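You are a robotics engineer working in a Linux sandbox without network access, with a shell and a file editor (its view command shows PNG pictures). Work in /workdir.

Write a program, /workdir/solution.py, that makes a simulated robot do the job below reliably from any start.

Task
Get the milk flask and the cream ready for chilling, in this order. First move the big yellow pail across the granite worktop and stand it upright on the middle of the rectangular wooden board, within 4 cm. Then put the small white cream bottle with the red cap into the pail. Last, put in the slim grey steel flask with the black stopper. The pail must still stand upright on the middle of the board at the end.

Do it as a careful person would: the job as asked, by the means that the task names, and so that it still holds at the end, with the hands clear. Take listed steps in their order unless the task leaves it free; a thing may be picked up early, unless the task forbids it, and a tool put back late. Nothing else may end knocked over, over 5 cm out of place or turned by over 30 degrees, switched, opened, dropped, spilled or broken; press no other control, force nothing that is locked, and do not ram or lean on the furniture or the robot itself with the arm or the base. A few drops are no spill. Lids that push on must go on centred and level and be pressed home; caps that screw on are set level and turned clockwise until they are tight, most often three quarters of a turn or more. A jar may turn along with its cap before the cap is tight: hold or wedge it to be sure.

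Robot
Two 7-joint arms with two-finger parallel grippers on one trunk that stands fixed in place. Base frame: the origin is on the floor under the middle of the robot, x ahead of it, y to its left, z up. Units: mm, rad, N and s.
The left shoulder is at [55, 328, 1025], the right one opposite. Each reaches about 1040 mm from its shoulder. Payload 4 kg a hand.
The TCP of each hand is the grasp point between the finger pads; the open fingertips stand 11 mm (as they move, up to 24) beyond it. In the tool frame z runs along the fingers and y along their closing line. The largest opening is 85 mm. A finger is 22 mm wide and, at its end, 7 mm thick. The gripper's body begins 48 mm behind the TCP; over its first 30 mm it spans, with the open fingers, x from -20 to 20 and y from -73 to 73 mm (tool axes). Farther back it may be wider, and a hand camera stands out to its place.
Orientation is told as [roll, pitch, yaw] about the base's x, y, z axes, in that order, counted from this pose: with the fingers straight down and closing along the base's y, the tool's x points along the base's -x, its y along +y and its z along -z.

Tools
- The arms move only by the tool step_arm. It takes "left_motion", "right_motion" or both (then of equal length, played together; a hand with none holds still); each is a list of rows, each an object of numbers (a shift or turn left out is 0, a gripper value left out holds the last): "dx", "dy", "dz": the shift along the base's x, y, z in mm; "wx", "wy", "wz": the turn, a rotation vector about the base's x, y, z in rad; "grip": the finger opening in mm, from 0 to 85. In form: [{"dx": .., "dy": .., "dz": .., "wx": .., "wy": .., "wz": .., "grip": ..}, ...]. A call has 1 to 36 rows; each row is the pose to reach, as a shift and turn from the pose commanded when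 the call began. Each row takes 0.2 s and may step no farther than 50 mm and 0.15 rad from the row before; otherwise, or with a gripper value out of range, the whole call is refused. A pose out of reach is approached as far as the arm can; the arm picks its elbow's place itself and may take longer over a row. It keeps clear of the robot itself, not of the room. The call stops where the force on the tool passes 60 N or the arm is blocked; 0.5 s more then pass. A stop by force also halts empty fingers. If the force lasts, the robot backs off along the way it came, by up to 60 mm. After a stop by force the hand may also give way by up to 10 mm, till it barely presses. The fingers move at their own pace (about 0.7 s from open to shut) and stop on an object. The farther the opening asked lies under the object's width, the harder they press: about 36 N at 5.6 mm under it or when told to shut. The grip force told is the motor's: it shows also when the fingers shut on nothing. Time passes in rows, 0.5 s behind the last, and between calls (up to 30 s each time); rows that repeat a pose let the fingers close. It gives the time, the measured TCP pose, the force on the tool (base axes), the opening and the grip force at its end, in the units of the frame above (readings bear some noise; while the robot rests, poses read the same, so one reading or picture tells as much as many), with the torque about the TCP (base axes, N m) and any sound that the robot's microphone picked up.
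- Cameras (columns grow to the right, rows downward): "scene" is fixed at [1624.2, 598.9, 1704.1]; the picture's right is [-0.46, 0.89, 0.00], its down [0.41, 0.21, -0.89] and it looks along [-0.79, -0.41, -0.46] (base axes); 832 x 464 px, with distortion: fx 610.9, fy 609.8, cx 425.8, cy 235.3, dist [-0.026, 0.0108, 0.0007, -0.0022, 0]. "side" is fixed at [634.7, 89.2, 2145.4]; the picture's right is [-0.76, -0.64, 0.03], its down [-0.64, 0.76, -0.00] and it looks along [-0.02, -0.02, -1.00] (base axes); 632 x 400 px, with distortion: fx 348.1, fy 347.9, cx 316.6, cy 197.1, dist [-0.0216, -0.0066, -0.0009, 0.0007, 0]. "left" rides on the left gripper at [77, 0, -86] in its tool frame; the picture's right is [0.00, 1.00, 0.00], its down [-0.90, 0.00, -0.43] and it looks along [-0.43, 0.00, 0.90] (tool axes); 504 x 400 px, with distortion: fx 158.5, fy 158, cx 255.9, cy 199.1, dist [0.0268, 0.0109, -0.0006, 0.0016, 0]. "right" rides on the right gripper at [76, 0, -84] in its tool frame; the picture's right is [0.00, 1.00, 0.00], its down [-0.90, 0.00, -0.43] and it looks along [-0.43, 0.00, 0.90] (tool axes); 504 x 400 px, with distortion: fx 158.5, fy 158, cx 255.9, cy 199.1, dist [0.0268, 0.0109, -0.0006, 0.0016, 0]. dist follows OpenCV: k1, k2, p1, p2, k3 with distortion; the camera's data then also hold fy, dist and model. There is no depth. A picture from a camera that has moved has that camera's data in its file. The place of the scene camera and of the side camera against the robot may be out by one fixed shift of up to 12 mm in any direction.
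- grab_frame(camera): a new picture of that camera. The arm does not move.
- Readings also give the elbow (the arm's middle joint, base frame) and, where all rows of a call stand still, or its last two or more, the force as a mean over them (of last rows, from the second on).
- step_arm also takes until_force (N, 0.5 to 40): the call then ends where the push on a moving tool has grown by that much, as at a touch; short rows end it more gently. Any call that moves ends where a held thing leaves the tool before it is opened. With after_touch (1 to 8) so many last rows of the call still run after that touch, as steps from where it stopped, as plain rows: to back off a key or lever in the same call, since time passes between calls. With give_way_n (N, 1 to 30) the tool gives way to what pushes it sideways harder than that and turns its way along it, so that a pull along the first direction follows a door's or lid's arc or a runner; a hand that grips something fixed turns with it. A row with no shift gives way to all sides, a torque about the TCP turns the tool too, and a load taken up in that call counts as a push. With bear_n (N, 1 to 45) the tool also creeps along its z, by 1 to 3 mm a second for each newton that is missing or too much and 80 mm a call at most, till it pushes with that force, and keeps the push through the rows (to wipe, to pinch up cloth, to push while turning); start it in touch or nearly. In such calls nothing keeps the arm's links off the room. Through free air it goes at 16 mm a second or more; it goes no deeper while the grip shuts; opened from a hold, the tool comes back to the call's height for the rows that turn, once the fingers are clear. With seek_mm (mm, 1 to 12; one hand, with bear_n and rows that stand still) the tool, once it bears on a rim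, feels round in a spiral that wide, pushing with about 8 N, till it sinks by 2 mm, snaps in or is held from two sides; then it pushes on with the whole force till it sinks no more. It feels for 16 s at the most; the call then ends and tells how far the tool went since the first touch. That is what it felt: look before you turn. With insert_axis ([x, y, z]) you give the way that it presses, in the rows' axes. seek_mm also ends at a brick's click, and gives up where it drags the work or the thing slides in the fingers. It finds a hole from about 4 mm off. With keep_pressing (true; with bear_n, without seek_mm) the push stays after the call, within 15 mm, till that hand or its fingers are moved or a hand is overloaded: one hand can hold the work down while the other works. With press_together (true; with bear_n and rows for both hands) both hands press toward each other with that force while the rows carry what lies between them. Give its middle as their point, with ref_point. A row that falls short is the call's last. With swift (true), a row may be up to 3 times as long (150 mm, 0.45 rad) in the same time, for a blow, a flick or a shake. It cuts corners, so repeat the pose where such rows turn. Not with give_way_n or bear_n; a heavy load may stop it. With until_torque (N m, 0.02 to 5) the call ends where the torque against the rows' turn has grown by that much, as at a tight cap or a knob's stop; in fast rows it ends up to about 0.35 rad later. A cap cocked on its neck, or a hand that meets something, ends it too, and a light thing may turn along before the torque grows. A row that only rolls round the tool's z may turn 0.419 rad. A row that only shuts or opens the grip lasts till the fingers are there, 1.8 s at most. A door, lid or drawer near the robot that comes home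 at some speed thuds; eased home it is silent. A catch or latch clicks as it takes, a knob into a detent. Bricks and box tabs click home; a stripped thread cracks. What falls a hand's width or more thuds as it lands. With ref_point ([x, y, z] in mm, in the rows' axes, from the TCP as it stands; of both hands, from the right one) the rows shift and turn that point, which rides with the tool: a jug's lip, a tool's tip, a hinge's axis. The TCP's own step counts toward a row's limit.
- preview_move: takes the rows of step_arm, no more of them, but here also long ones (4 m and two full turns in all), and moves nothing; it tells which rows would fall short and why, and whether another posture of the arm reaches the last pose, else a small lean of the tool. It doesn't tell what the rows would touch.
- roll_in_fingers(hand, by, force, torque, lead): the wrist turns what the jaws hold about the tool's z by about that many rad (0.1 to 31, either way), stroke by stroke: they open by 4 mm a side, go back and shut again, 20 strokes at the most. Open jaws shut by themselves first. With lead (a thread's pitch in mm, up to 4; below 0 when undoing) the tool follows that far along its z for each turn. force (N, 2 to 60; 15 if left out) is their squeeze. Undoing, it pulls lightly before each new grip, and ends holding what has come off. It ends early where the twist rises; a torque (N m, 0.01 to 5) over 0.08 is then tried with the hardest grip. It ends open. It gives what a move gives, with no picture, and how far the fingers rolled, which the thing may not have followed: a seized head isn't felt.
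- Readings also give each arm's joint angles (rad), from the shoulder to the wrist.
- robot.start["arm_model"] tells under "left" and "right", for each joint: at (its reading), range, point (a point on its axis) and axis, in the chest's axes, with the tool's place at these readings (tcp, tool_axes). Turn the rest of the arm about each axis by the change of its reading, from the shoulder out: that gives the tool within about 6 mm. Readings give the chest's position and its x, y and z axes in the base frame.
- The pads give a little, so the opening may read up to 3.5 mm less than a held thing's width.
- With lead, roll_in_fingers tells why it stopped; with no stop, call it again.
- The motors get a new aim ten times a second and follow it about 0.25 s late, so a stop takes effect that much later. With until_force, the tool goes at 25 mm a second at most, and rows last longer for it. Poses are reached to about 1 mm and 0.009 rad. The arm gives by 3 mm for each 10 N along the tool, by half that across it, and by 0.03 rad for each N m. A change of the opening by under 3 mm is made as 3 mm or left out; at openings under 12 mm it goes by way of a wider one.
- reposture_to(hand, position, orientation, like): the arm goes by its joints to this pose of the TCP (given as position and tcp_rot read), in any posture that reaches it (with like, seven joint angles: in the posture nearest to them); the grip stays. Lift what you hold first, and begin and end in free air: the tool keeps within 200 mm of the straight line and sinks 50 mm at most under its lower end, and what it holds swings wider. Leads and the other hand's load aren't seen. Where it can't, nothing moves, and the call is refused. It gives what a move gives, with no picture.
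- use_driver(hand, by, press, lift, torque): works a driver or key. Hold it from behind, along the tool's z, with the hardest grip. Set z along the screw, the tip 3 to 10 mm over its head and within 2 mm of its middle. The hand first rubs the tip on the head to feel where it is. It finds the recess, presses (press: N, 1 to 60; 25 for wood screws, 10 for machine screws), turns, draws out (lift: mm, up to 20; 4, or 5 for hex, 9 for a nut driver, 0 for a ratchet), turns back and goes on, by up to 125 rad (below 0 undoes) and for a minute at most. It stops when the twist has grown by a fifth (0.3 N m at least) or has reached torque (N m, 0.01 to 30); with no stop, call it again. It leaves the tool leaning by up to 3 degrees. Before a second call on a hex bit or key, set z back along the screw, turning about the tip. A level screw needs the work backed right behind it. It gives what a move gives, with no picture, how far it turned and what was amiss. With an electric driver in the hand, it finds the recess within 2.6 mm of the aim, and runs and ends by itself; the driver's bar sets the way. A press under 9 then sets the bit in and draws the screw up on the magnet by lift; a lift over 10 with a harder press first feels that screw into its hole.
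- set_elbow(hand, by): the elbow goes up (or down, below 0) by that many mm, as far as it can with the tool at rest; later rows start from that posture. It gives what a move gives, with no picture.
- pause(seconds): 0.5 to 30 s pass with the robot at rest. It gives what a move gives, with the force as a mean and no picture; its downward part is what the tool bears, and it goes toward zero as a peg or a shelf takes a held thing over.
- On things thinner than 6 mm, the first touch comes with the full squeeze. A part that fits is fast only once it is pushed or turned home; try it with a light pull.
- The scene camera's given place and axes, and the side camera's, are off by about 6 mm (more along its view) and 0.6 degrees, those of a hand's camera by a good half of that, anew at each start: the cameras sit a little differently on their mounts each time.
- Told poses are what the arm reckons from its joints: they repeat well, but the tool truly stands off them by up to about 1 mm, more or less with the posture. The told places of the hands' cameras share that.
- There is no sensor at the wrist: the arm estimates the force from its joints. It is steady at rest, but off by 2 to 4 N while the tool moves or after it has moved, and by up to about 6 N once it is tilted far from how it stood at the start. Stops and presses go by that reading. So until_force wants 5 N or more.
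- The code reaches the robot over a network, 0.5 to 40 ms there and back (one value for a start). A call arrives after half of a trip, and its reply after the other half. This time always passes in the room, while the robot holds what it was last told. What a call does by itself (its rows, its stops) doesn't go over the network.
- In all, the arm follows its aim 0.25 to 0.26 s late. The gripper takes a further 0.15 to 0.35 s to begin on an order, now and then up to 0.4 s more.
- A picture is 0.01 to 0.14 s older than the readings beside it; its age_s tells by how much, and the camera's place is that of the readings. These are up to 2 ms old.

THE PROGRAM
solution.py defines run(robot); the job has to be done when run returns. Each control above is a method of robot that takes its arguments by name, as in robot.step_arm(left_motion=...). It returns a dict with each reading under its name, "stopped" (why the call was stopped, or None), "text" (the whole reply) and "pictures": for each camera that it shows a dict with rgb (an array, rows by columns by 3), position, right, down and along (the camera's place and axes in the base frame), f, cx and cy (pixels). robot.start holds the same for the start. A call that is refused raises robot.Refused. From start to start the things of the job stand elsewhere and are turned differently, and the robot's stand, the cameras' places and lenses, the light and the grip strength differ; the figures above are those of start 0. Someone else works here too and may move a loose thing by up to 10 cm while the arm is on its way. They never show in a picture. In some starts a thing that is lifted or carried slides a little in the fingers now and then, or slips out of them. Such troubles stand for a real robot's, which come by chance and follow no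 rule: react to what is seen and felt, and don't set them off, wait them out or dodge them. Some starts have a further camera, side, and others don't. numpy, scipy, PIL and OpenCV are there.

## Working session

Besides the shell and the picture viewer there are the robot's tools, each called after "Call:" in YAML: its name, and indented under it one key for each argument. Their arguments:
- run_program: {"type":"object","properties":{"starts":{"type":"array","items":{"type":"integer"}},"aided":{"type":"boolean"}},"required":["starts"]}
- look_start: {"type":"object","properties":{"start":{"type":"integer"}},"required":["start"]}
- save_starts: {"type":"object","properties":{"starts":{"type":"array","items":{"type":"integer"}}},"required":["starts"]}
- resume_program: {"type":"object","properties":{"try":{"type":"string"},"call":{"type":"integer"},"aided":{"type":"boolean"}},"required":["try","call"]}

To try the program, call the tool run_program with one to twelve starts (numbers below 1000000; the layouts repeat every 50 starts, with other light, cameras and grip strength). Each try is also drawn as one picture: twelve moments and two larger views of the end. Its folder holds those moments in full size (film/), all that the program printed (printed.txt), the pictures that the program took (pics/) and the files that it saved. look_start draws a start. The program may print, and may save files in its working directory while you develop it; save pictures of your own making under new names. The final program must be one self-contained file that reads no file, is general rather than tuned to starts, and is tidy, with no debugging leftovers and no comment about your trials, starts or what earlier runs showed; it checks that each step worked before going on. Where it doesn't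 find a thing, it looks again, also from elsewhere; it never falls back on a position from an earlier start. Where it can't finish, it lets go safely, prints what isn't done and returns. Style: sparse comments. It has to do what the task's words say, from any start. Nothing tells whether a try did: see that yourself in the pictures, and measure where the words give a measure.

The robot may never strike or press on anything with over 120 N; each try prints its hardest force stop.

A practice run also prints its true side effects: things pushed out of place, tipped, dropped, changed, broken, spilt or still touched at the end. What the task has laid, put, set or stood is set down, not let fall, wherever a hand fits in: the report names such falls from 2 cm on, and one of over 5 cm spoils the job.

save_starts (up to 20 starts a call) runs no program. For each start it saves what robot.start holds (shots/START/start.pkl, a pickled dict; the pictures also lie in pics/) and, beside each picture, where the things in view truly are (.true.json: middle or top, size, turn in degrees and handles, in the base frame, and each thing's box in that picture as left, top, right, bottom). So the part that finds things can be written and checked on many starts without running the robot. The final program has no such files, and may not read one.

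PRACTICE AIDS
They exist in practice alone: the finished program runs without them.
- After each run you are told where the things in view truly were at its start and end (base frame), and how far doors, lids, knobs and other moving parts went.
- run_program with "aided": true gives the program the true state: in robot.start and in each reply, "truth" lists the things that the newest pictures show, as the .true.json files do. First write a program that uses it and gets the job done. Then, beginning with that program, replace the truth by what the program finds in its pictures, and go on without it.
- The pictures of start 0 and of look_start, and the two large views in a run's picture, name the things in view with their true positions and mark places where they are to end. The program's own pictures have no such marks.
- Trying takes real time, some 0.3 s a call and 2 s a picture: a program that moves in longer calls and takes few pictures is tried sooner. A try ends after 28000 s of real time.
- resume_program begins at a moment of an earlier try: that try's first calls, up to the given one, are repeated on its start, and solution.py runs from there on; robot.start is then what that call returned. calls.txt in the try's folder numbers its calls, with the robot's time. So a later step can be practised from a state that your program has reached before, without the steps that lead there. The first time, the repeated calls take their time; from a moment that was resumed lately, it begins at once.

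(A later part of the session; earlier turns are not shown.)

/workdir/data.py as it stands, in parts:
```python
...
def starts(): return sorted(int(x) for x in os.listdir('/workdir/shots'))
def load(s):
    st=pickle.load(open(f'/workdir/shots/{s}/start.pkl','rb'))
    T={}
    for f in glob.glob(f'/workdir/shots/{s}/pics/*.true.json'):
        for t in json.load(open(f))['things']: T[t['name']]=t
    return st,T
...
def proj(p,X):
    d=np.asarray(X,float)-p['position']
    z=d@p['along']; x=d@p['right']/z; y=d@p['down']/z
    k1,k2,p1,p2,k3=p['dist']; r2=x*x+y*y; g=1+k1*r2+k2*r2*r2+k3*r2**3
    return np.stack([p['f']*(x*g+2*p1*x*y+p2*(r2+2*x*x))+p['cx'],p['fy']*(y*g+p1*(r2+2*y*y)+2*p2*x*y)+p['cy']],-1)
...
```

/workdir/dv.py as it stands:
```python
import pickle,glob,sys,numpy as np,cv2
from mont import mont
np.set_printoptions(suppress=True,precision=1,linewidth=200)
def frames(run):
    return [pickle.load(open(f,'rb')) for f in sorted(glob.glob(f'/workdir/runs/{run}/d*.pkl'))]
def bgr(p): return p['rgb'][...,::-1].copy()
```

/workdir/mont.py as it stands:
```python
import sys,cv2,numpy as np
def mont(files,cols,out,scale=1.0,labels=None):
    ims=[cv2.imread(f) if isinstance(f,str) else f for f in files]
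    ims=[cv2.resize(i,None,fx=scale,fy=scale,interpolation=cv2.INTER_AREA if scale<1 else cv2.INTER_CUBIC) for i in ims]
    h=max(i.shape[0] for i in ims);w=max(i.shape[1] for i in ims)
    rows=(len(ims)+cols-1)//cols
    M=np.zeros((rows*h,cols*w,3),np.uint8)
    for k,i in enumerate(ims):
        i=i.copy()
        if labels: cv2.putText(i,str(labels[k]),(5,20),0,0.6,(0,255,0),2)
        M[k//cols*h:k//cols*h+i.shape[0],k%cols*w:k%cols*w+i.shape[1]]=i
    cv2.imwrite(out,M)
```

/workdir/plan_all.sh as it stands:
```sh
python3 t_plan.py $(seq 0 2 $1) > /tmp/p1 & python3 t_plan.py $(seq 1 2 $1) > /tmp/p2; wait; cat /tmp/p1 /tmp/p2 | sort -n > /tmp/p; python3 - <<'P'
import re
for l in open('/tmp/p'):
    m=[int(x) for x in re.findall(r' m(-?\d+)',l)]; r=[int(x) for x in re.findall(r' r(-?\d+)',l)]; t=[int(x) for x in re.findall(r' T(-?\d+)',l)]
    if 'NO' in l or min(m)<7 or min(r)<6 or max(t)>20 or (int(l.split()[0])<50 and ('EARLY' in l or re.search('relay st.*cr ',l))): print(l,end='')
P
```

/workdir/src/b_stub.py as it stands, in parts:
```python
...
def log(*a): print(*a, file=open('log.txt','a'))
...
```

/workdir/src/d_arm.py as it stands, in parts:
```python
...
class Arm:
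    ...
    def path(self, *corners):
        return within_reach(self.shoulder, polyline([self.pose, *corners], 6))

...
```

Call:
run_program:
  starts: [13,25,33,43,48,35,9,18]
  aided: true

```text
start 13: the program ran to its end; ended at 237 s after 121 calls; force stops 0; side effects: none; picture: runs/013_start13/film.png
truly, at the start (base frame, mm): bucket middle [653.0, 214.0, 1032.0], turned 134.0 degrees; wooden board middle [867.0, 21.0, 908.0], turned -141.0 degrees; cream bottle middle [980.0, -110.0, 984.0], turned 6.0 degrees; pail top [653.0, 214.0, 904.0], turned 134.0 degrees; steel flask middle [798.0, -355.0, 1017.0], turned 166.0 degrees; black scarf middle [288.0, 547.0, 946.0], its own corners [[295.0, 729.0, 903.0], [165.0, 573.0, 846.0], [286.0, 425.0, 851.0], [455.0, 513.0, 906.0]], 46% lying open; oven timer knob middle [514.0, -412.0, 792.0], turned to 0.0 degrees (shut 0.0, open 240.0); oven temperature knob middle [410.0, -497.0, 792.0], turned to 0.0 degrees (shut 0.0, open 255.0); bucket handle middle [749.0, 306.0, 1138.0], turned to 93.0 degrees (shut 93.0, open -93.0); linen cloth middle [409.0, 658.0, 915.0], its own corners [[321.0, 1035.0, 901.0], [67.0, 746.0, 901.0], [450.0, 268.0, 901.0], [736.0, 510.0, 905.0]], 73% lying open; spectacles middle [394.0, 754.0, 982.0], turned -167.0 degrees; oven function knob middle [303.0, -584.0, 792.0], turned to 0.0 degrees (shut 0.0, open 120.0); steel flask stopper middle [798.0, -355.0, 1127.0], turned 166.0 degrees; bombilla straw middle [736.0, 499.0, 990.0], turned 61.0 degrees
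truly, at the end (base frame, mm): bucket middle [842.0, 29.0, 1048.0], turned 114.0 degrees; wooden board middle [867.0, 21.0, 908.0], turned -141.0 degrees; cream bottle middle [980.0, -110.0, 984.0], turned 6.0 degrees; pail top [842.0, 29.0, 920.0], turned 114.0 degrees; steel flask middle [798.0, -355.0, 1017.0], turned 166.0 degrees; steel flask stopper middle [798.0, -355.0, 1127.0], turned 166.0 degrees
truly, parts that move: oven timer knob turns from 0 (shut) to 240 (open) degrees: 0 at the start, 0 to 0 on the way, 0 at the end; oven temperature knob turns from 0 (shut) to 255 (open) degrees: 0 at the start, 0 to 0 on the way, 0 at the end; bucket handle turns from 93 (shut) to -93 (open) degrees: 93 at the start, 93 to 93 on the way, 93 at the end; oven function knob turns from 0 (shut) to 120 (open) degrees: 0 at the start, 0 to 0 on the way, 0 at the end; kettle lid turns from 0 (shut) to 82 (open) degrees: -0 at the start, -0 to -0 on the way, -0 at the end; kettle switch turns from 0 (shut) to 14 (open) degrees: 0 at the start, 0 to 0 on the way, 0 at the end

start 25: the program ran to its end; ended at 233 s after 148 calls; force stops 0; side effects: none; picture: runs/013_start25/film.png
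truly, at the start (base frame, mm): bucket middle [632.0, 370.0, 1032.0], turned -134.0 degrees; wooden board middle [867.0, 136.0, 908.0], turned -151.0 degrees; cream bottle middle [816.0, -329.0, 984.0], turned -146.0 degrees; pail top [632.0, 370.0, 904.0], turned -134.0 degrees; steel flask middle [710.0, -116.0, 1017.0], turned -121.0 degrees; bucket handle middle [537.0, 462.0, 1138.0], turned to 93.0 degrees (shut 93.0, open -93.0); oven temperature knob middle [460.0, -381.0, 792.0], turned to 0.0 degrees (shut 0.0, open 255.0); oven function knob middle [364.0, -480.0, 792.0], turned to 0.0 degrees (shut 0.0, open 120.0); oven timer knob middle [553.0, -284.0, 792.0], turned to 0.0 degrees (shut 0.0, open 240.0); black scarf middle [208.0, 640.0, 946.0], its own corners [[192.0, 821.0, 903.0], [83.0, 650.0, 846.0], [222.0, 519.0, 851.0], [378.0, 626.0, 906.0]], 46% lying open; steel flask stopper middle [710.0, -116.0, 1127.0], turned -121.0 degrees; front left burner knob middle [270.0, -578.0, 792.0], turned to 0.0 degrees (shut 0.0, open 180.0); lid middle [816.0, -329.0, 1063.0], turned -146.0 degrees
truly, at the end (base frame, mm): bucket middle [867.0, 134.0, 1048.0], turned -163.0 degrees; wooden board middle [867.0, 136.0, 908.0], turned -151.0 degrees; cream bottle middle [908.0, 166.0, 1004.0], turned -113.0 degrees; pail top [867.0, 134.0, 920.0], turned -163.0 degrees; steel flask middle [882.0, 87.0, 1037.0], turned -115.0 degrees; bucket handle middle [828.0, 261.0, 1154.0], turned to 93.0 degrees (shut 93.0, open -93.0)
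truly, parts that move: bucket handle turns from 93 (shut) to -93 (open) degrees: 93 at the start, 93 to 93 on the way, 93 at the end; oven temperature knob turns from 0 (shut) to 255 (open) degrees: 0 at the start, 0 to 0 on the way, 0 at the end; oven function knob turns from 0 (shut) to 120 (open) degrees: 0 at the start, 0 to 0 on the way, 0 at the end; oven timer knob turns from 0 (shut) to 240 (open) degrees: 0 at the start, 0 to 0 on the way, 0 at the end; front left burner knob turns from 0 (shut) to 180 (open) degrees: 0 at the start, 0 to 0 on the way, 0 at the end; kettle lid turns from 0 (shut) to 82 (open) degrees: -0 at the start, -0 to -0 on the way, -0 at the end; kettle switch turns from 0 (shut) to 14 (open) degrees: 0 at the start, 0 to 0 on the way, 0 at the end
Done.

start 33: the program ran to its end; ended at 233 s after 148 calls; force stops 0; side effects: none; picture: runs/013_start33/film.png
truly, at the start (base frame, mm): bucket middle [615.0, 355.0, 1032.0], turned -129.0 degrees; wooden board middle [846.0, 196.0, 908.0], turned -129.0 degrees; cream bottle middle [983.0, 79.0, 984.0], turned -171.0 degrees; steel flask middle [844.0, -221.0, 1017.0], turned -1.0 degrees; bucket handle middle [511.0, 437.0, 1138.0], turned to 93.0 degrees (shut 93.0, open -93.0); oven temperature knob middle [512.0, -408.0, 792.0], turned to 0.0 degrees (shut 0.0, open 255.0); black scarf middle [167.0, 584.0, 946.0], its own corners [[135.0, 763.0, 903.0], [42.0, 583.0, 846.0], [192.0, 465.0, 851.0], [338.0, 587.0, 906.0]], 46% lying open; oven function knob middle [426.0, -516.0, 792.0], turned to 0.0 degrees (shut 0.0, open 120.0); oven timer knob middle [595.0, -304.0, 792.0], turned to 0.0 degrees (shut 0.0, open 240.0); bombilla straw middle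 [615.0, 634.0, 990.0], turned 74.0 degrees; steel mate cup middle [617.0, 655.0, 945.0], turned -129.0 degrees; front left burner knob middle [341.0, -623.0, 792.0], turned to 0.0 degrees (shut 0.0, open 180.0)
truly, at the end (base frame, mm): bucket middle [846.0, 194.0, 1048.0], turned -139.0 degrees; wooden board middle [846.0, 196.0, 908.0], turned -129.0 degrees; cream bottle middle [885.0, 226.0, 1004.0], turned -158.0 degrees; pail top [846.0, 194.0, 920.0], turned -139.0 degrees; steel flask middle [861.0, 148.0, 1037.0], turned 16.0 degrees; bucket handle middle [759.0, 295.0, 1154.0], turned to 93.0 degrees (shut 93.0, open -93.0)
truly, parts that move: bucket handle turns from 93 (shut) to -93 (open) degrees: 93 at the start, 93 to 93 on the way, 93 at the end; oven temperature knob turns from 0 (shut) to 255 (open) degrees: 0 at the start, 0 to 0 on the way, 0 at the end; oven function knob turns from 0 (shut) to 120 (open) degrees: 0 at the start, 0 to 0 on the way, 0 at the end; oven timer knob turns from 0 (shut) to 240 (open) degrees: 0 at the start, 0 to 0 on the way, 0 at the end; front left burner knob turns from 0 (shut) to 180 (open) degrees: 0 at the start, 0 to 0 on the way, 0 at the end; kettle switch turns from 0 (shut) to 14 (open) degrees: 0 at the start, 0 to 0 on the way, 0 at the end; kettle lid turns from 0 (shut) to 82 (open) degrees: -0 at the start, -0 to -0 on the way, -0 at the end
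Done.

start 43: the program ran to its end; ended at 191 s after 119 calls; force stops 0; side effects: none; picture: runs/013_start43/film.png
truly, at the start (base frame, mm): bucket middle [613.0, 404.0, 1032.0], turned -46.0 degrees; wooden board middle [858.0, 265.0, 908.0], turned -128.0 degrees; cream bottle middle [989.0, 168.0, 984.0], turned -125.0 degrees; pail top [613.0, 404.0, 904.0], turned -46.0 degrees; steel flask middle [803.0, -77.0, 1017.0], turned -74.0 degrees; bucket handle middle [518.0, 312.0, 1138.0], turned to 93.0 degrees (shut 93.0, open -93.0); oven function knob middle [439.0, -448.0, 792.0], turned to 0.0 degrees (shut 0.0, open 120.0); oven temperature knob middle [524.0, -340.0, 792.0], turned to 0.0 degrees (shut 0.0, open 255.0); front left burner knob middle [354.0, -554.0, 792.0], turned to 0.0 degrees (shut 0.0, open 180.0); black scarf middle [178.0, 652.0, 946.0], its own corners [[145.0, 831.0, 903.0], [53.0, 651.0, 846.0], [203.0, 533.0, 851.0], [349.0, 655.0, 906.0]], 46% lying open; oven timer knob middle [608.0, -235.0, 792.0], turned to 0.0 degrees (shut 0.0, open 240.0); back left burner knob middle [304.0, -617.0, 792.0], turned to 0.0 degrees (shut 0.0, open 180.0)
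truly, at the end (base frame, mm): bucket middle [857.0, 269.0, 1048.0], turned -56.0 degrees; wooden board middle [858.0, 265.0, 908.0], turned -128.0 degrees; cream bottle middle [893.0, 228.0, 1004.0], turned -139.0 degrees; pail top [857.0, 269.0, 920.0], turned -56.0 degrees; steel flask middle [884.0, 310.0, 1037.0], turned -34.0 degrees; bucket handle middle [747.0, 195.0, 1154.0], turned to 93.0 degrees (shut 93.0, open -93.0); steel flask stopper middle [884.0, 310.0, 1147.0], turned -34.0 degrees
truly, parts that move: bucket handle turns from 93 (shut) to -93 (open) degrees: 93 at the start, 93 to 93 on the way, 93 at the end; oven function knob turns from 0 (shut) to 120 (open) degrees: 0 at the start, 0 to 0 on the way, 0 at the end; oven temperature knob turns from 0 (shut) to 255 (open) degrees: 0 at the start, 0 to 0 on the way, 0 at the end; front left burner knob turns from 0 (shut) to 180 (open) degrees: 0 at the start, 0 to 0 on the way, 0 at the end; oven timer knob turns from 0 (shut) to 240 (open) degrees: 0 at the start, 0 to 0 on the way, 0 at the end; back left burner knob turns from 0 (shut) to 180 (open) degrees: 0 at the start, 0 to 0 on the way, 0 at the end; kettle switch turns from 0 (shut) to 14 (open) degrees: 0 at the start, 0 to 0 on the way, 0 at the end; kettle lid turns from 0 (shut) to 82 (open) degrees: -0 at the start, -0 to -0 on the way, -0 at the end
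Done.

start 48: the program ran to its end; ended at 227 s after 148 calls; force stops 0; side effects: none; picture: runs/013_start48/film.png
truly, at the start (base frame, mm): bucket middle [667.0, 272.0, 1032.0], turned 128.0 degrees; wooden board middle [866.0, 45.0, 908.0], turned -135.0 degrees; cream bottle middle [833.0, -272.0, 984.0], turned 45.0 degrees; pail top [667.0, 272.0, 904.0], turned 128.0 degrees; steel flask middle [721.0, -274.0, 1017.0], turned -143.0 degrees; steel flask stopper middle [721.0, -274.0, 1127.0], turned -143.0 degrees; black scarf middle [276.0, 582.0, 946.0], its own corners [[274.0, 763.0, 903.0], [152.0, 602.0, 846.0], [280.0, 460.0, 851.0], [444.0, 555.0, 906.0]], 46% lying open; oven timer knob middle [546.0, -366.0, 792.0], turned to 0.0 degrees (shut 0.0, open 240.0); lid middle [833.0, -272.0, 1063.0], turned 45.0 degrees; oven temperature knob middle [446.0, -455.0, 792.0], turned to 0.0 degrees (shut 0.0, open 255.0); bucket handle middle [771.0, 354.0, 1138.0], turned to 93.0 degrees (shut 93.0, open -93.0); linen cloth middle [392.0, 699.0, 915.0], its own corners [[287.0, 1071.0, 901.0], [46.0, 771.0, 901.0], [451.0, 310.0, 901.0], [725.0, 565.0, 905.0]], 73% lying open; oven function knob middle [343.0, -547.0, 792.0], turned to 0.0 degrees (shut 0.0, open 120.0); spectacles middle [372.0, 794.0, 982.0], turned -164.0 degrees
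truly, at the end (base frame, mm): bucket middle [844.0, 52.0, 1048.0], turned 88.0 degrees; wooden board middle [866.0, 45.0, 908.0], turned -135.0 degrees; cream bottle middle [878.0, 12.0, 1004.0], turned 68.0 degrees; pail top [843.0, 52.0, 920.0], turned 88.0 degrees; steel flask middle [869.0, 94.0, 1037.0], turned -119.0 degrees
truly, parts that move: oven timer knob turns from 0 (shut) to 240 (open) degrees: 0 at the start, 0 to 0 on the way, 0 at the end; oven temperature knob turns from 0 (shut) to 255 (open) degrees: 0 at the start, 0 to 0 on the way, 0 at the end; bucket handle turns from 93 (shut) to -93 (open) degrees: 93 at the start, 93 to 93 on the way, 93 at the end; oven function knob turns from 0 (shut) to 120 (open) degrees: 0 at the start, 0 to 0 on the way, 0 at the end; kettle switch turns from 0 (shut) to 14 (open) degrees: 0 at the start, 0 to 0 on the way, 0 at the end; kettle lid turns from 0 (shut) to 82 (open) degrees: -0 at the start, -0 to -0 on the way, -0 at the end
Done.

start 35: the program ran to its end; ended at 241 s after 149 calls; force stops 0; side effects: none; picture: runs/013_start35/film.png
truly, at the start (base frame, mm): bucket middle [713.0, 332.0, 1032.0], turned -136.0 degrees; wooden board middle [976.0, 166.0, 908.0], turned 134.0 degrees; cream bottle middle [875.0, -379.0, 984.0], turned -155.0 degrees; pail top [713.0, 332.0, 904.0], turned -136.0 degrees; steel flask middle [944.0, -289.0, 1017.0], turned 9.0 degrees; bucket handle middle [621.0, 427.0, 1138.0], turned to 93.0 degrees (shut 93.0, open -93.0); black scarf middle [298.0, 617.0, 946.0], its own corners [[289.0, 798.0, 903.0], [174.0, 631.0, 846.0], [308.0, 495.0, 851.0], [468.0, 597.0, 906.0]], 46% lying open; oven temperature knob middle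 [514.0, -412.0, 792.0], turned to 0.0 degrees (shut 0.0, open 255.0); oven function knob middle [415.0, -508.0, 792.0], turned to 0.0 degrees (shut 0.0, open 120.0); oven timer knob middle [610.0, -319.0, 792.0], turned to 0.0 degrees (shut 0.0, open 240.0); front left burner knob middle [317.0, -603.0, 792.0], turned to 0.0 degrees (shut 0.0, open 180.0)
truly, at the end (base frame, mm): bucket middle [944.0, 170.0, 1048.0], turned -167.0 degrees; wooden board middle [976.0, 166.0, 908.0], turned 134.0 degrees; cream bottle middle [975.0, 176.0, 1004.0], turned -111.0 degrees; steel flask middle [891.0, 183.0, 1037.0], turned 43.0 degrees
truly, parts that move: bucket handle turns from 93 (shut) to -93 (open) degrees: 93 at the start, 93 to 93 on the way, 93 at the end; oven temperature knob turns from 0 (shut) to 255 (open) degrees: 0 at the start, 0 to 0 on the way, 0 at the end; oven function knob turns from 0 (shut) to 120 (open) degrees: 0 at the start, 0 to 0 on the way, 0 at the end; oven timer knob turns from 0 (shut) to 240 (open) degrees: 0 at the start, 0 to 0 on the way, 0 at the end; front left burner knob turns from 0 (shut) to 180 (open) degrees: 0 at the start, 0 to 0 on the way, 0 at the end; kettle switch turns from 0 (shut) to 14 (open) degrees: 0 at the start, 0 to 0 on the way, 0 at the end; kettle lid turns from 0 (shut) to 82 (open) degrees: -0 at the start, -0 to -0 on the way, -0 at the end
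Done.

start 9: the program ran to its end; ended at 159 s after 89 calls; force stops 0; side effects: none; picture: runs/013_start9/film.png
truly, at the start (base frame, mm): bucket middle [648.0, 252.0, 1032.0], turned -50.0 degrees; wooden board middle [885.0, 79.0, 908.0], turned -141.0 degrees; cream bottle middle [676.0, -269.0, 984.0], turned 12.0 degrees; pail top [648.0, 252.0, 904.0], turned -50.0 degrees; steel flask middle [810.0, -273.0, 1017.0], turned -124.0 degrees; bucket handle middle [547.0, 166.0, 1138.0], turned to 93.0 degrees (shut 93.0, open -93.0); lid middle [676.0, -269.0, 1063.0], turned 12.0 degrees; black scarf middle [307.0, 606.0, 946.0], its own corners [[314.0, 787.0, 903.0], [184.0, 632.0, 846.0], [305.0, 484.0, 851.0], [474.0, 571.0, 906.0]], 46% lying open; oven temperature knob middle [428.0, -438.0, 792.0], turned to 0.0 degrees (shut 0.0, open 255.0); oven timer knob middle [532.0, -354.0, 792.0], turned to 0.0 degrees (shut 0.0, open 240.0); oven function knob middle [321.0, -525.0, 792.0], turned to 0.0 degrees (shut 0.0, open 120.0); steel flask stopper middle [810.0, -273.0, 1127.0], turned -124.0 degrees; linen cloth middle [428.0, 717.0, 915.0], its own corners [[341.0, 1094.0, 901.0], [86.0, 805.0, 901.0], [469.0, 327.0, 901.0], [755.0, 568.0, 905.0]], 73% lying open
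truly, at the end (base frame, mm): bucket middle [859.0, 88.0, 1048.0], turned -50.0 degrees; wooden board middle [885.0, 79.0, 908.0], turned -141.0 degrees; cream bottle middle [879.0, 44.0, 1004.0], turned 28.0 degrees; pail top [859.0, 88.0, 920.0], turned -50.0 degrees; steel flask middle [874.0, 135.0, 1037.0], turned -93.0 degrees
truly, parts that move: bucket handle turns from 93 (shut) to -93 (open) degrees: 93 at the start, 93 to 93 on the way, 93 at the end; oven temperature knob turns from 0 (shut) to 255 (open) degrees: 0 at the start, 0 to 0 on the way, 0 at the end; oven timer knob turns from 0 (shut) to 240 (open) degrees: 0 at the start, 0 to 0 on the way, 0 at the end; oven function knob turns from 0 (shut) to 120 (open) degrees: 0 at the start, 0 to 0 on the way, 0 at the end; kettle switch turns from 0 (shut) to 14 (open) degrees: 0 at the start, 0 to 0 on the way, 0 at the end; kettle lid turns from 0 (shut) to 82 (open) degrees: -0 at the start, -0 to -0 on the way, -0 at the end
Done.

start 18: the program ran to its end; ended at 194 s after 119 calls; force stops 0; side effects: none; picture: runs/013_start18/film.png
truly, at the start (base frame, mm): bucket middle [638.0, 264.0, 1032.0], turned -138.0 degrees; wooden board middle [839.0, 69.0, 908.0], turned -138.0 degrees; cream bottle middle [791.0, -389.0, 984.0], turned -151.0 degrees; pail top [638.0, 264.0, 904.0], turned -138.0 degrees; steel flask middle [702.0, -330.0, 1017.0], turned -82.0 degrees; bucket handle middle [549.0, 363.0, 1138.0], turned to 93.0 degrees (shut 93.0, open -93.0); steel flask stopper middle [702.0, -330.0, 1127.0], turned -82.0 degrees; lid middle [791.0, -389.0, 1063.0], turned -151.0 degrees; black scarf middle [235.0, 566.0, 946.0], its own corners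 [[233.0, 748.0, 903.0], [111.0, 586.0, 846.0], [239.0, 445.0, 851.0], [403.0, 540.0, 906.0]], 46% lying open; oven timer knob middle [508.0, -381.0, 792.0], turned to 0.0 degrees (shut 0.0, open 240.0); oven temperature knob middle [408.0, -470.0, 792.0], turned to 0.0 degrees (shut 0.0, open 255.0); linen cloth middle [351.0, 683.0, 915.0], its own corners [[245.0, 1055.0, 901.0], [5.0, 754.0, 901.0], [411.0, 295.0, 901.0], [685.0, 551.0, 905.0]], 73% lying open; bombilla straw middle [685.0, 540.0, 990.0], turned 64.0 degrees; spectacles middle [331.0, 778.0, 982.0], turned -164.0 degrees; steel mate cup middle [690.0, 560.0, 945.0], turned -138.0 degrees
truly, at the end (base frame, mm): bucket middle [836.0, 68.0, 1048.0], turned -158.0 degrees; wooden board middle [839.0, 69.0, 908.0], turned -138.0 degrees; cream bottle middle [873.0, 28.0, 1004.0], turned -142.0 degrees; pail top [836.0, 68.0, 920.0], turned -158.0 degrees; steel flask middle [849.0, 108.0, 1037.0], turned -53.0 degrees; bucket handle middle [786.0, 191.0, 1154.0], turned to 93.0 degrees (shut 93.0, open -93.0)
truly, parts that move: bucket handle turns from 93 (shut) to -93 (open) degrees: 93 at the start, 93 to 93 on the way, 93 at the end; oven timer knob turns from 0 (shut) to 240 (open) degrees: 0 at the start, 0 to 0 on the way, 0 at the end; oven temperature knob turns from 0 (shut) to 255 (open) degrees: 0 at the start, 0 to 0 on the way, 0 at the end; kettle switch turns from 0 (shut) to 14 (open) degrees: 0 at the start, 0 to 0 on the way, 0 at the end; kettle lid turns from 0 (shut) to 82 (open) degrees: -0 at the start, -0 to -0 on the way, -0 at the end
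Done.
```

```bash
cd /workdir
grep -h -e Trouble -e PUT runs/013_*/log.txt | sort | uniq -c; for s in 13 35 43 48; do grep -e haul -e descend -e 'pail [lo][iv]' -e '  down' runs/013_start$s/log.txt | head -6 | cut -c1-110; done; grep -h '  down' runs/013_*/log.txt | sed 's/stopped in.*\[/STOP [/' | tr '\n' ';' | cut -c1-1200
```

```text
     13 Trouble: there is no way to get at the cream bottle
haul right 0.87 1 [-76. -96.  44.] [841.8  30.7 916. ]
  descend None 1.5794346598039155
  descend None 0.6522610503099062
    pail lifted t 49.8 [653.0, 205.0, 1080.0] tilt 3 936.0 in tool [-98.5 -86.9 120.3] op 9.2 F [ 0.1 -0.3 -2.
    pail over t 53.7 [840.0, 30.0, 1089.0] tilt 1 954.0 in tool [-97.6 -90.4 119.1] op 8.1 F [ 1.6 -0.9 -2.8]
  down stopped in row 8 (right hand): the force on the tool changed by as much as was asked; the commanded pos
haul left 0.7 1 [ -96. -126. -226.] [949.4 170.8 916. ]
  descend None 0.7210363064186737
  descend None 0.8153313238089357
    pail lifted t 48.9 [716.0, 335.0, 1095.0] tilt 2 957.0 in tool [-118.   -85.   108.3] op 10.8 F [-0.3 -2.1
    pail over t 53.2 [953.0, 171.0, 1096.0] tilt 2 958.0 in tool [-118.2  -84.7  107.7] op 10.8 F [ 0.4 -1.4 -
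  down None [-1.7 -0.7  0.9]
  down None [ 0.2 -0.   5.1]
haul left 0.87 -1 [-256. -266. -136.] [858. 265. 916.]
  descend None 0.8806255623090878
  descend None 1.1094436896681923
    pail lifted t 82.1 [614.0, 405.0, 1095.0] tilt 2 955.0 in tool [-90.7  96.5 113.3] op 8.4 F [-0.6  3.8 -3.
    pail over t 86.4 [858.0, 263.0, 1096.0] tilt 2 957.0 in tool [-90.9  96.3 114. ] op 8.4 F [-2.7  4.7 -3.1]
haul left 0.87 1 [ -92. -132.   38.] [844.4  52.6 916. ]
  descend None 0.7696619286829488
  descend None 0.44212765442241647
    pail lifted t 40.9 [664.0, 272.0, 1095.0] tilt 1 960.0 in tool [-94.2 -97.1 111.5] op 9.9 F [-1.1  2.5 -2.
    pail over t 44.5 [841.0, 59.0, 1097.0] tilt 2 958.0 in tool [-94.4 -97.2 110.8] op 9.9 F [-0.9  1.5 -2.8]
  down stopped in row 10 (left hand): the force on the tool changed by as much as was asked; the commanded pos
  down STOP [ 0.3 -0.   5.3];  down None [-1.  -0.9 -0.4];  down None [0.5 0.1 3.9];  down None [0.1 0.8 3.8];  down None [ 0.1 -0.2  4.5];  down STOP [ 0.5 -0.3 -0.6];  down None [-0.5  0.8  5.3];  down None [-0.5  0.2  4.5];  down None [-1.   0.   4.3];  down None [-0.4  0.1  4. ];  down None [-0.1 -0.1  4.9];  down STOP [-0.7 -0.2  5.4];  down None [-0.6 -0.1  6.3];  down None [-0.1 -0.7  4.7];  down None [-0.8 -0.3  3.8];  down None [-1.7 -0.7  0.9];  down None [ 1.3 -0.6 10.6];  down None [-0.5  0.   1.4];  down None [-0.2 -0.1  4.5];  down None [-0.1 -0.2 -1. ];  down None [ 0.2 -0.   5.1];  down STOP [-1.5  0.6  0.9];  down None [-0.8 -0.6  5.4];  down None [ 0.4 -0.3  3.5];  down STOP [1.1 0.4 0.1];  down None [ 0.4 -0.5  3.9];  down None [0.6 0.6 4.1];  down None [-0.4  0.4  4.7];  down None [-0.5 -1.2  4.2];  down STOP [-0.4 -0.7 -0.6];  down None [-0.   1.   7.3];  down None [-0.1 -0.6  3.8];
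```

```bash
cd /workdir && ls runs/013_start13/d*.pkl | tail -n +12 | xargs rm; python3 - <<'E'
from dv import *
ims=[];L=[]
def pick(F,tag,k): return [f for f in F if f['tag']==tag][k]
for run in ('013_start25','013_start48','012_start17','013_start43'):
    F=frames(run)
    for tag,k in (('track pail',0),('track cream bottle',0),('track steel flask',0),('track steel flask',2)):
        f=pick(F,tag,k); p=list(f['pictures'].values())[0]
        ims.append(bgr(p)[:300,62:450]); L.append(run[9:]+tag[5:])
mont(ims,4,'v/a.png',1,L)
E
```

```text
(no output)
```

View /workdir/v/a.png

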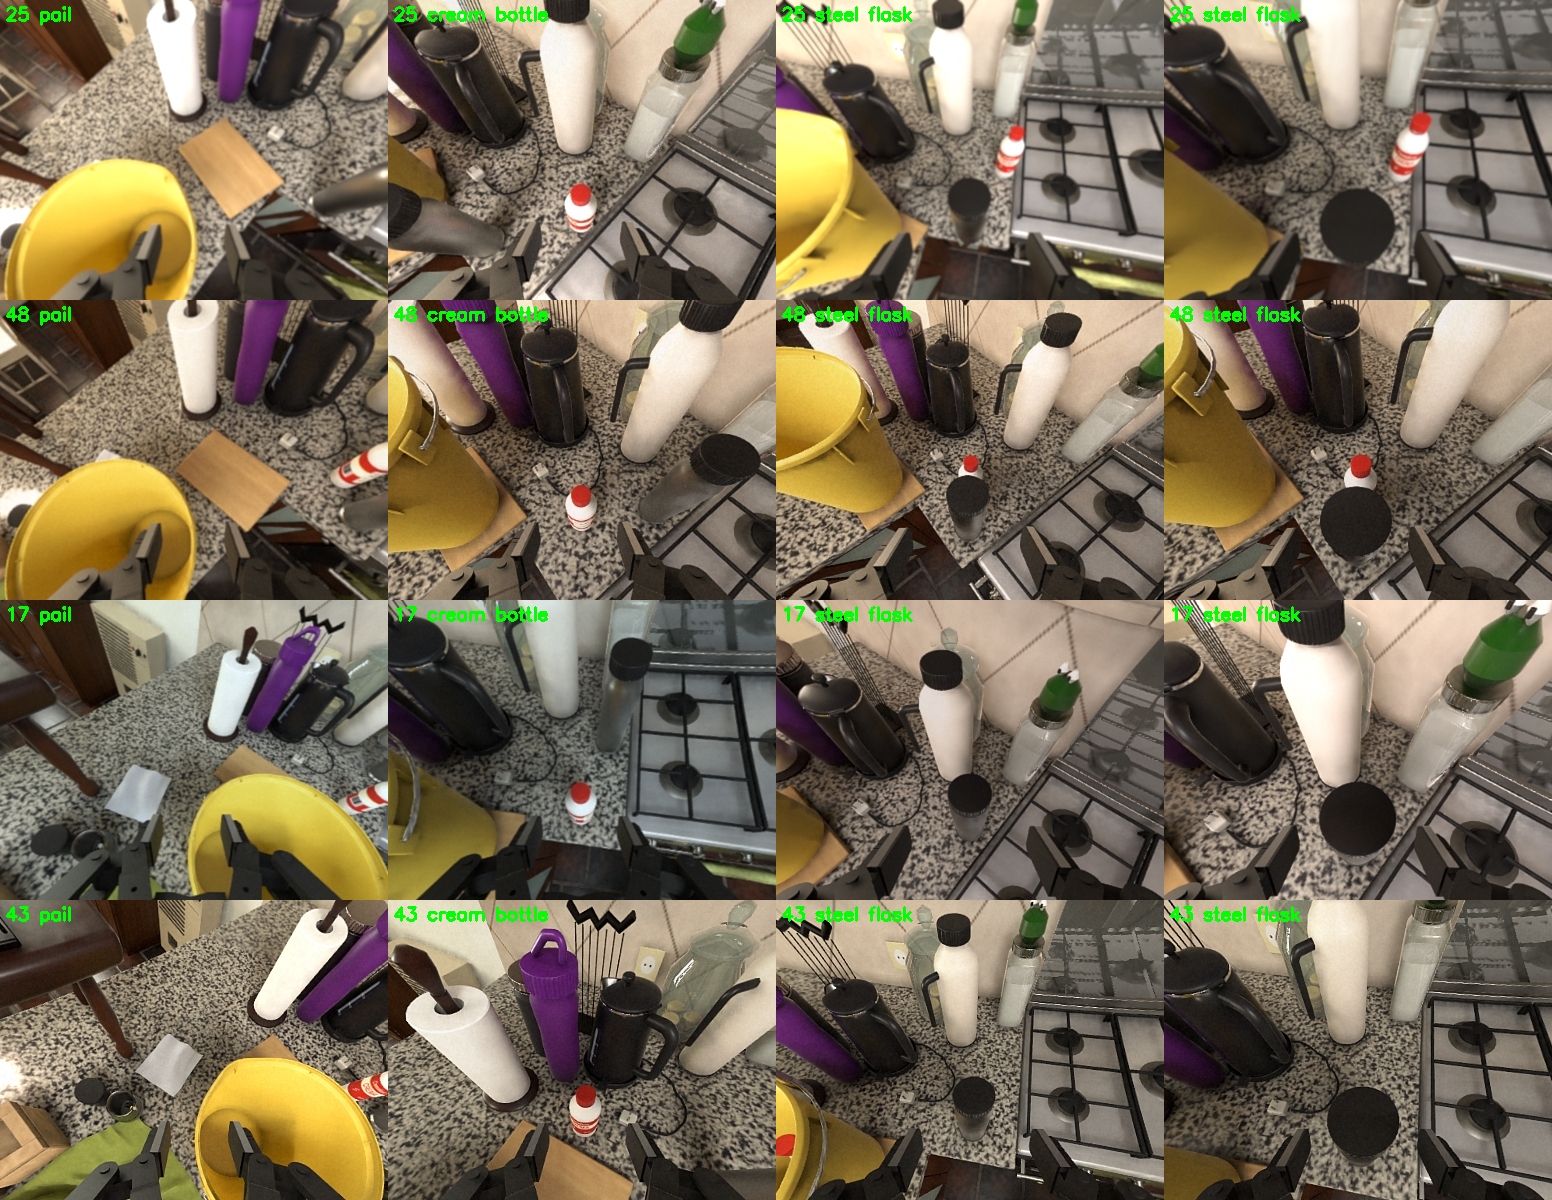

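```bash
cd /workdir && cat > ds.py <<'E'
import glob,pickle,numpy as np,cv2,os
from data import load,starts,proj
def surveys(first_only=False,pat='01[1-9]_*'):
    for r in sorted(glob.glob('/workdir/runs/'+pat)):
        for f in sorted(glob.glob(r+'/d*.pkl')):
            if os.path.getsize(f)>2e6:
                d=pickle.load(open(f,'rb')); d['id']=r.split('/')[-1].replace('start','')+'/'+f[-7:-4]; yield d
                if first_only: break
def singles(tags,pat='01[1-9]_*'):
    for r in sorted(glob.glob('/workdir/runs/'+pat)):
        for f in sorted(glob.glob(r+'/d*.pkl')):
            if os.path.getsize(f)<2e6:
                d=pickle.load(open(f,'rb')); d['id']=r.split('/')[-1].replace('start','')+'/'+f[-7:-4]
                if any(t in d['tag'] for t in tags): yield d
def shots():
    for s in starts():
        st,T=load(s); yield dict(id=str(s),tag='start',pictures={c:p for c,p in st['pictures'].items() if c in('scene','side')},truth=T,readings=st)
E
python3 - <<'E'
from ds import *
import itertools
def D(a): return np.stack([np.cos(a),np.sin(a),0*a],-1)
S={}
for d in itertools.chain(shots(),surveys(True)):
    T=d['truth']
    for c,p in d['pictures'].items():
        im=cv2.GaussianBlur(p['rgb'].astype(np.float32),(0,0),0.7)
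        mx=im.max(2); mn=im.min(2); m=(mx<230)&(mx>60)&((mx-mn)/(mx+1)<0.35)
        g=np.exp(np.median(np.log(im[m]/im[m].mean(1,keepdims=True)),0))
        def col(X):
            uv=proj(p,X); ok=(uv[:,0]>0)&(uv[:,0]<im.shape[1]-1)&(uv[:,1]>0)&(uv[:,1]<(im.shape[0]-1 if c in('side','scene') else 220))
            if ok.mean()<0.5: return None
            uv=uv[ok].round().astype(int); return np.median(im[uv[:,1],uv[:,0]],0)
        a=np.linspace(0,6.28,24)
        B=np.array(T['wooden board']['centre'])+[0,0,8]
        for n,X in (('pail',np.array(T['bucket']['centre'])+[0,0,60]+80*D(a)),('board',B+70*D(a)),('cap',np.array([[*T['cream bottle']['centre'][:2],1068]])),('stop',np.array([*T['steel flask']['centre'][:2],1135])+12*D(a)),('body',np.array([[*T['steel flask']['centre'][:2],z] for z in range(940,1060,10)]))):
            v=col(X)
            if v is not None:
                w=v/g; S.setdefault((n,c if c in('side','scene') else 'hand'),[]).append([*v,w[1]/w[0],w[2]/w[1],w.mean()/np.median(im[m].mean(1))])
        S.setdefault(('gain',c if c in('side','scene') else 'hand'),[]).append([*g*100,0,0,np.median(im[m].mean(1))/100])
np.set_printoptions(precision=2,suppress=True,linewidth=220)
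for k in sorted(S):
    A=np.array(S[k]); P=np.percentile(A,[3,15,50,85,97],axis=0).T
    print(k,len(A),'R',P[0].round(),'G/R',P[3],'B/G',P[4],'L',P[5]) if k[0]!='gain' else print(k,P[0].round(),P[2].round(),P[5])
E
```

```text
('board', 'hand') 36 R [194. 205. 234. 254. 255.] G/R [0.83 0.84 0.88 1.02 1.07] B/G [0.42 0.5  0.73 0.77 0.84] L [1.21 1.32 1.47 1.64 1.72]
('board', 'scene') 88 R [118. 146. 171. 201. 221.] G/R [0.81 0.83 0.85 0.87 0.92] B/G [0.44 0.71 0.74 0.79 0.89] L [0.83 0.97 1.13 1.29 1.45]
('board', 'side') 88 R [150. 168. 197. 224. 252.] G/R [0.83 0.83 0.85 0.86 0.9 ] B/G [0.7  0.71 0.72 0.74 0.75] L [1.06 1.21 1.36 1.47 1.58]
('body', 'hand') 36 R [ 79.  84. 102. 115. 122.] G/R [0.92 0.94 0.99 1.01 1.01] B/G [0.89 0.91 0.99 1.02 1.03] L [0.57 0.62 0.77 0.87 0.91]
('body', 'scene') 88 R [ 55.  67.  83.  95. 112.] G/R [0.7  0.94 0.97 1.   1.02] B/G [0.9  0.94 0.97 1.02 1.49] L [0.45 0.54 0.63 0.73 0.83]
('body', 'side') 88 R [ 30.  48.  75.  96. 116.] G/R [0.92 0.96 1.   1.04 1.06] B/G [0.9  0.94 0.99 1.07 1.09] L [0.3  0.42 0.63 0.74 0.82]
('cap', 'hand') 31 R [173. 191. 222. 245. 247.] G/R [0.22 0.25 0.28 0.32 0.42] B/G [0.82 0.86 0.89 0.93 0.97] L [0.66 0.73 0.87 0.94 1.02]
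('cap', 'scene') 88 R [ 63. 118. 160. 201. 219.] G/R [0.26 0.27 0.32 0.76 1.  ] B/G [0.82 0.86 0.92 1.03 1.09] L [0.32 0.53 0.75 0.98 1.36]
('cap', 'side') 88 R [154. 179. 208. 238. 255.] G/R [0.25 0.28 0.31 0.36 0.53] B/G [0.84 0.87 0.92 0.97 1.  ] L [0.73 0.81 0.94 1.02 1.16]
('gain', 'hand') [101. 104. 107. 110. 112.] [86. 88. 91. 95. 98.] [1.07 1.17 1.24 1.3  1.39]
('gain', 'scene') [102. 105. 110. 113. 114.] [85. 87. 89. 93. 96.] [1.02 1.08 1.14 1.22 1.28]
('gain', 'side') [103. 106. 109. 112. 115.] [84. 87. 91. 94. 95.] [0.94 1.02 1.1  1.18 1.28]
('pail', 'hand') 18 R [160. 185. 203. 237. 248.] G/R [0.82 0.84 0.85 0.88 0.88] B/G [0.31 0.33 0.35 0.38 0.38] L [0.83 1.02 1.1  1.2  1.26]
('pail', 'scene') 88 R [105. 137. 173. 215. 239.] G/R [0.81 0.82 0.86 0.89 0.93] B/G [0.29 0.33 0.37 0.4  0.46] L [0.63 0.79 1.01 1.2  1.37]
('pail', 'side') 88 R [ 97. 121. 144. 161. 205.] G/R [0.73 0.75 0.77 0.79 0.81] B/G [0.1  0.13 0.27 0.33 0.35] L [0.6  0.7  0.78 0.89 0.99]
('stop', 'hand') 23 R [34. 38. 42. 55. 77.] G/R [0.94 0.95 0.96 0.98 1.01] B/G [0.99 1.01 1.03 1.06 1.07] L [0.26 0.29 0.33 0.4  0.55]
('stop', 'scene') 88 R [ 31.  35.  43.  64. 110.] G/R [0.95 0.96 0.98 1.01 1.05] B/G [0.95 0.97 1.01 1.04 1.07] L [0.27 0.29 0.36 0.5  0.85]
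('stop', 'side') 88 R [22. 28. 35. 50. 52.] G/R [0.95 0.97 1.   1.03 1.06] B/G [1.02 1.05 1.07 1.08 1.11] L [0.21 0.24 0.3  0.43 0.48]
```

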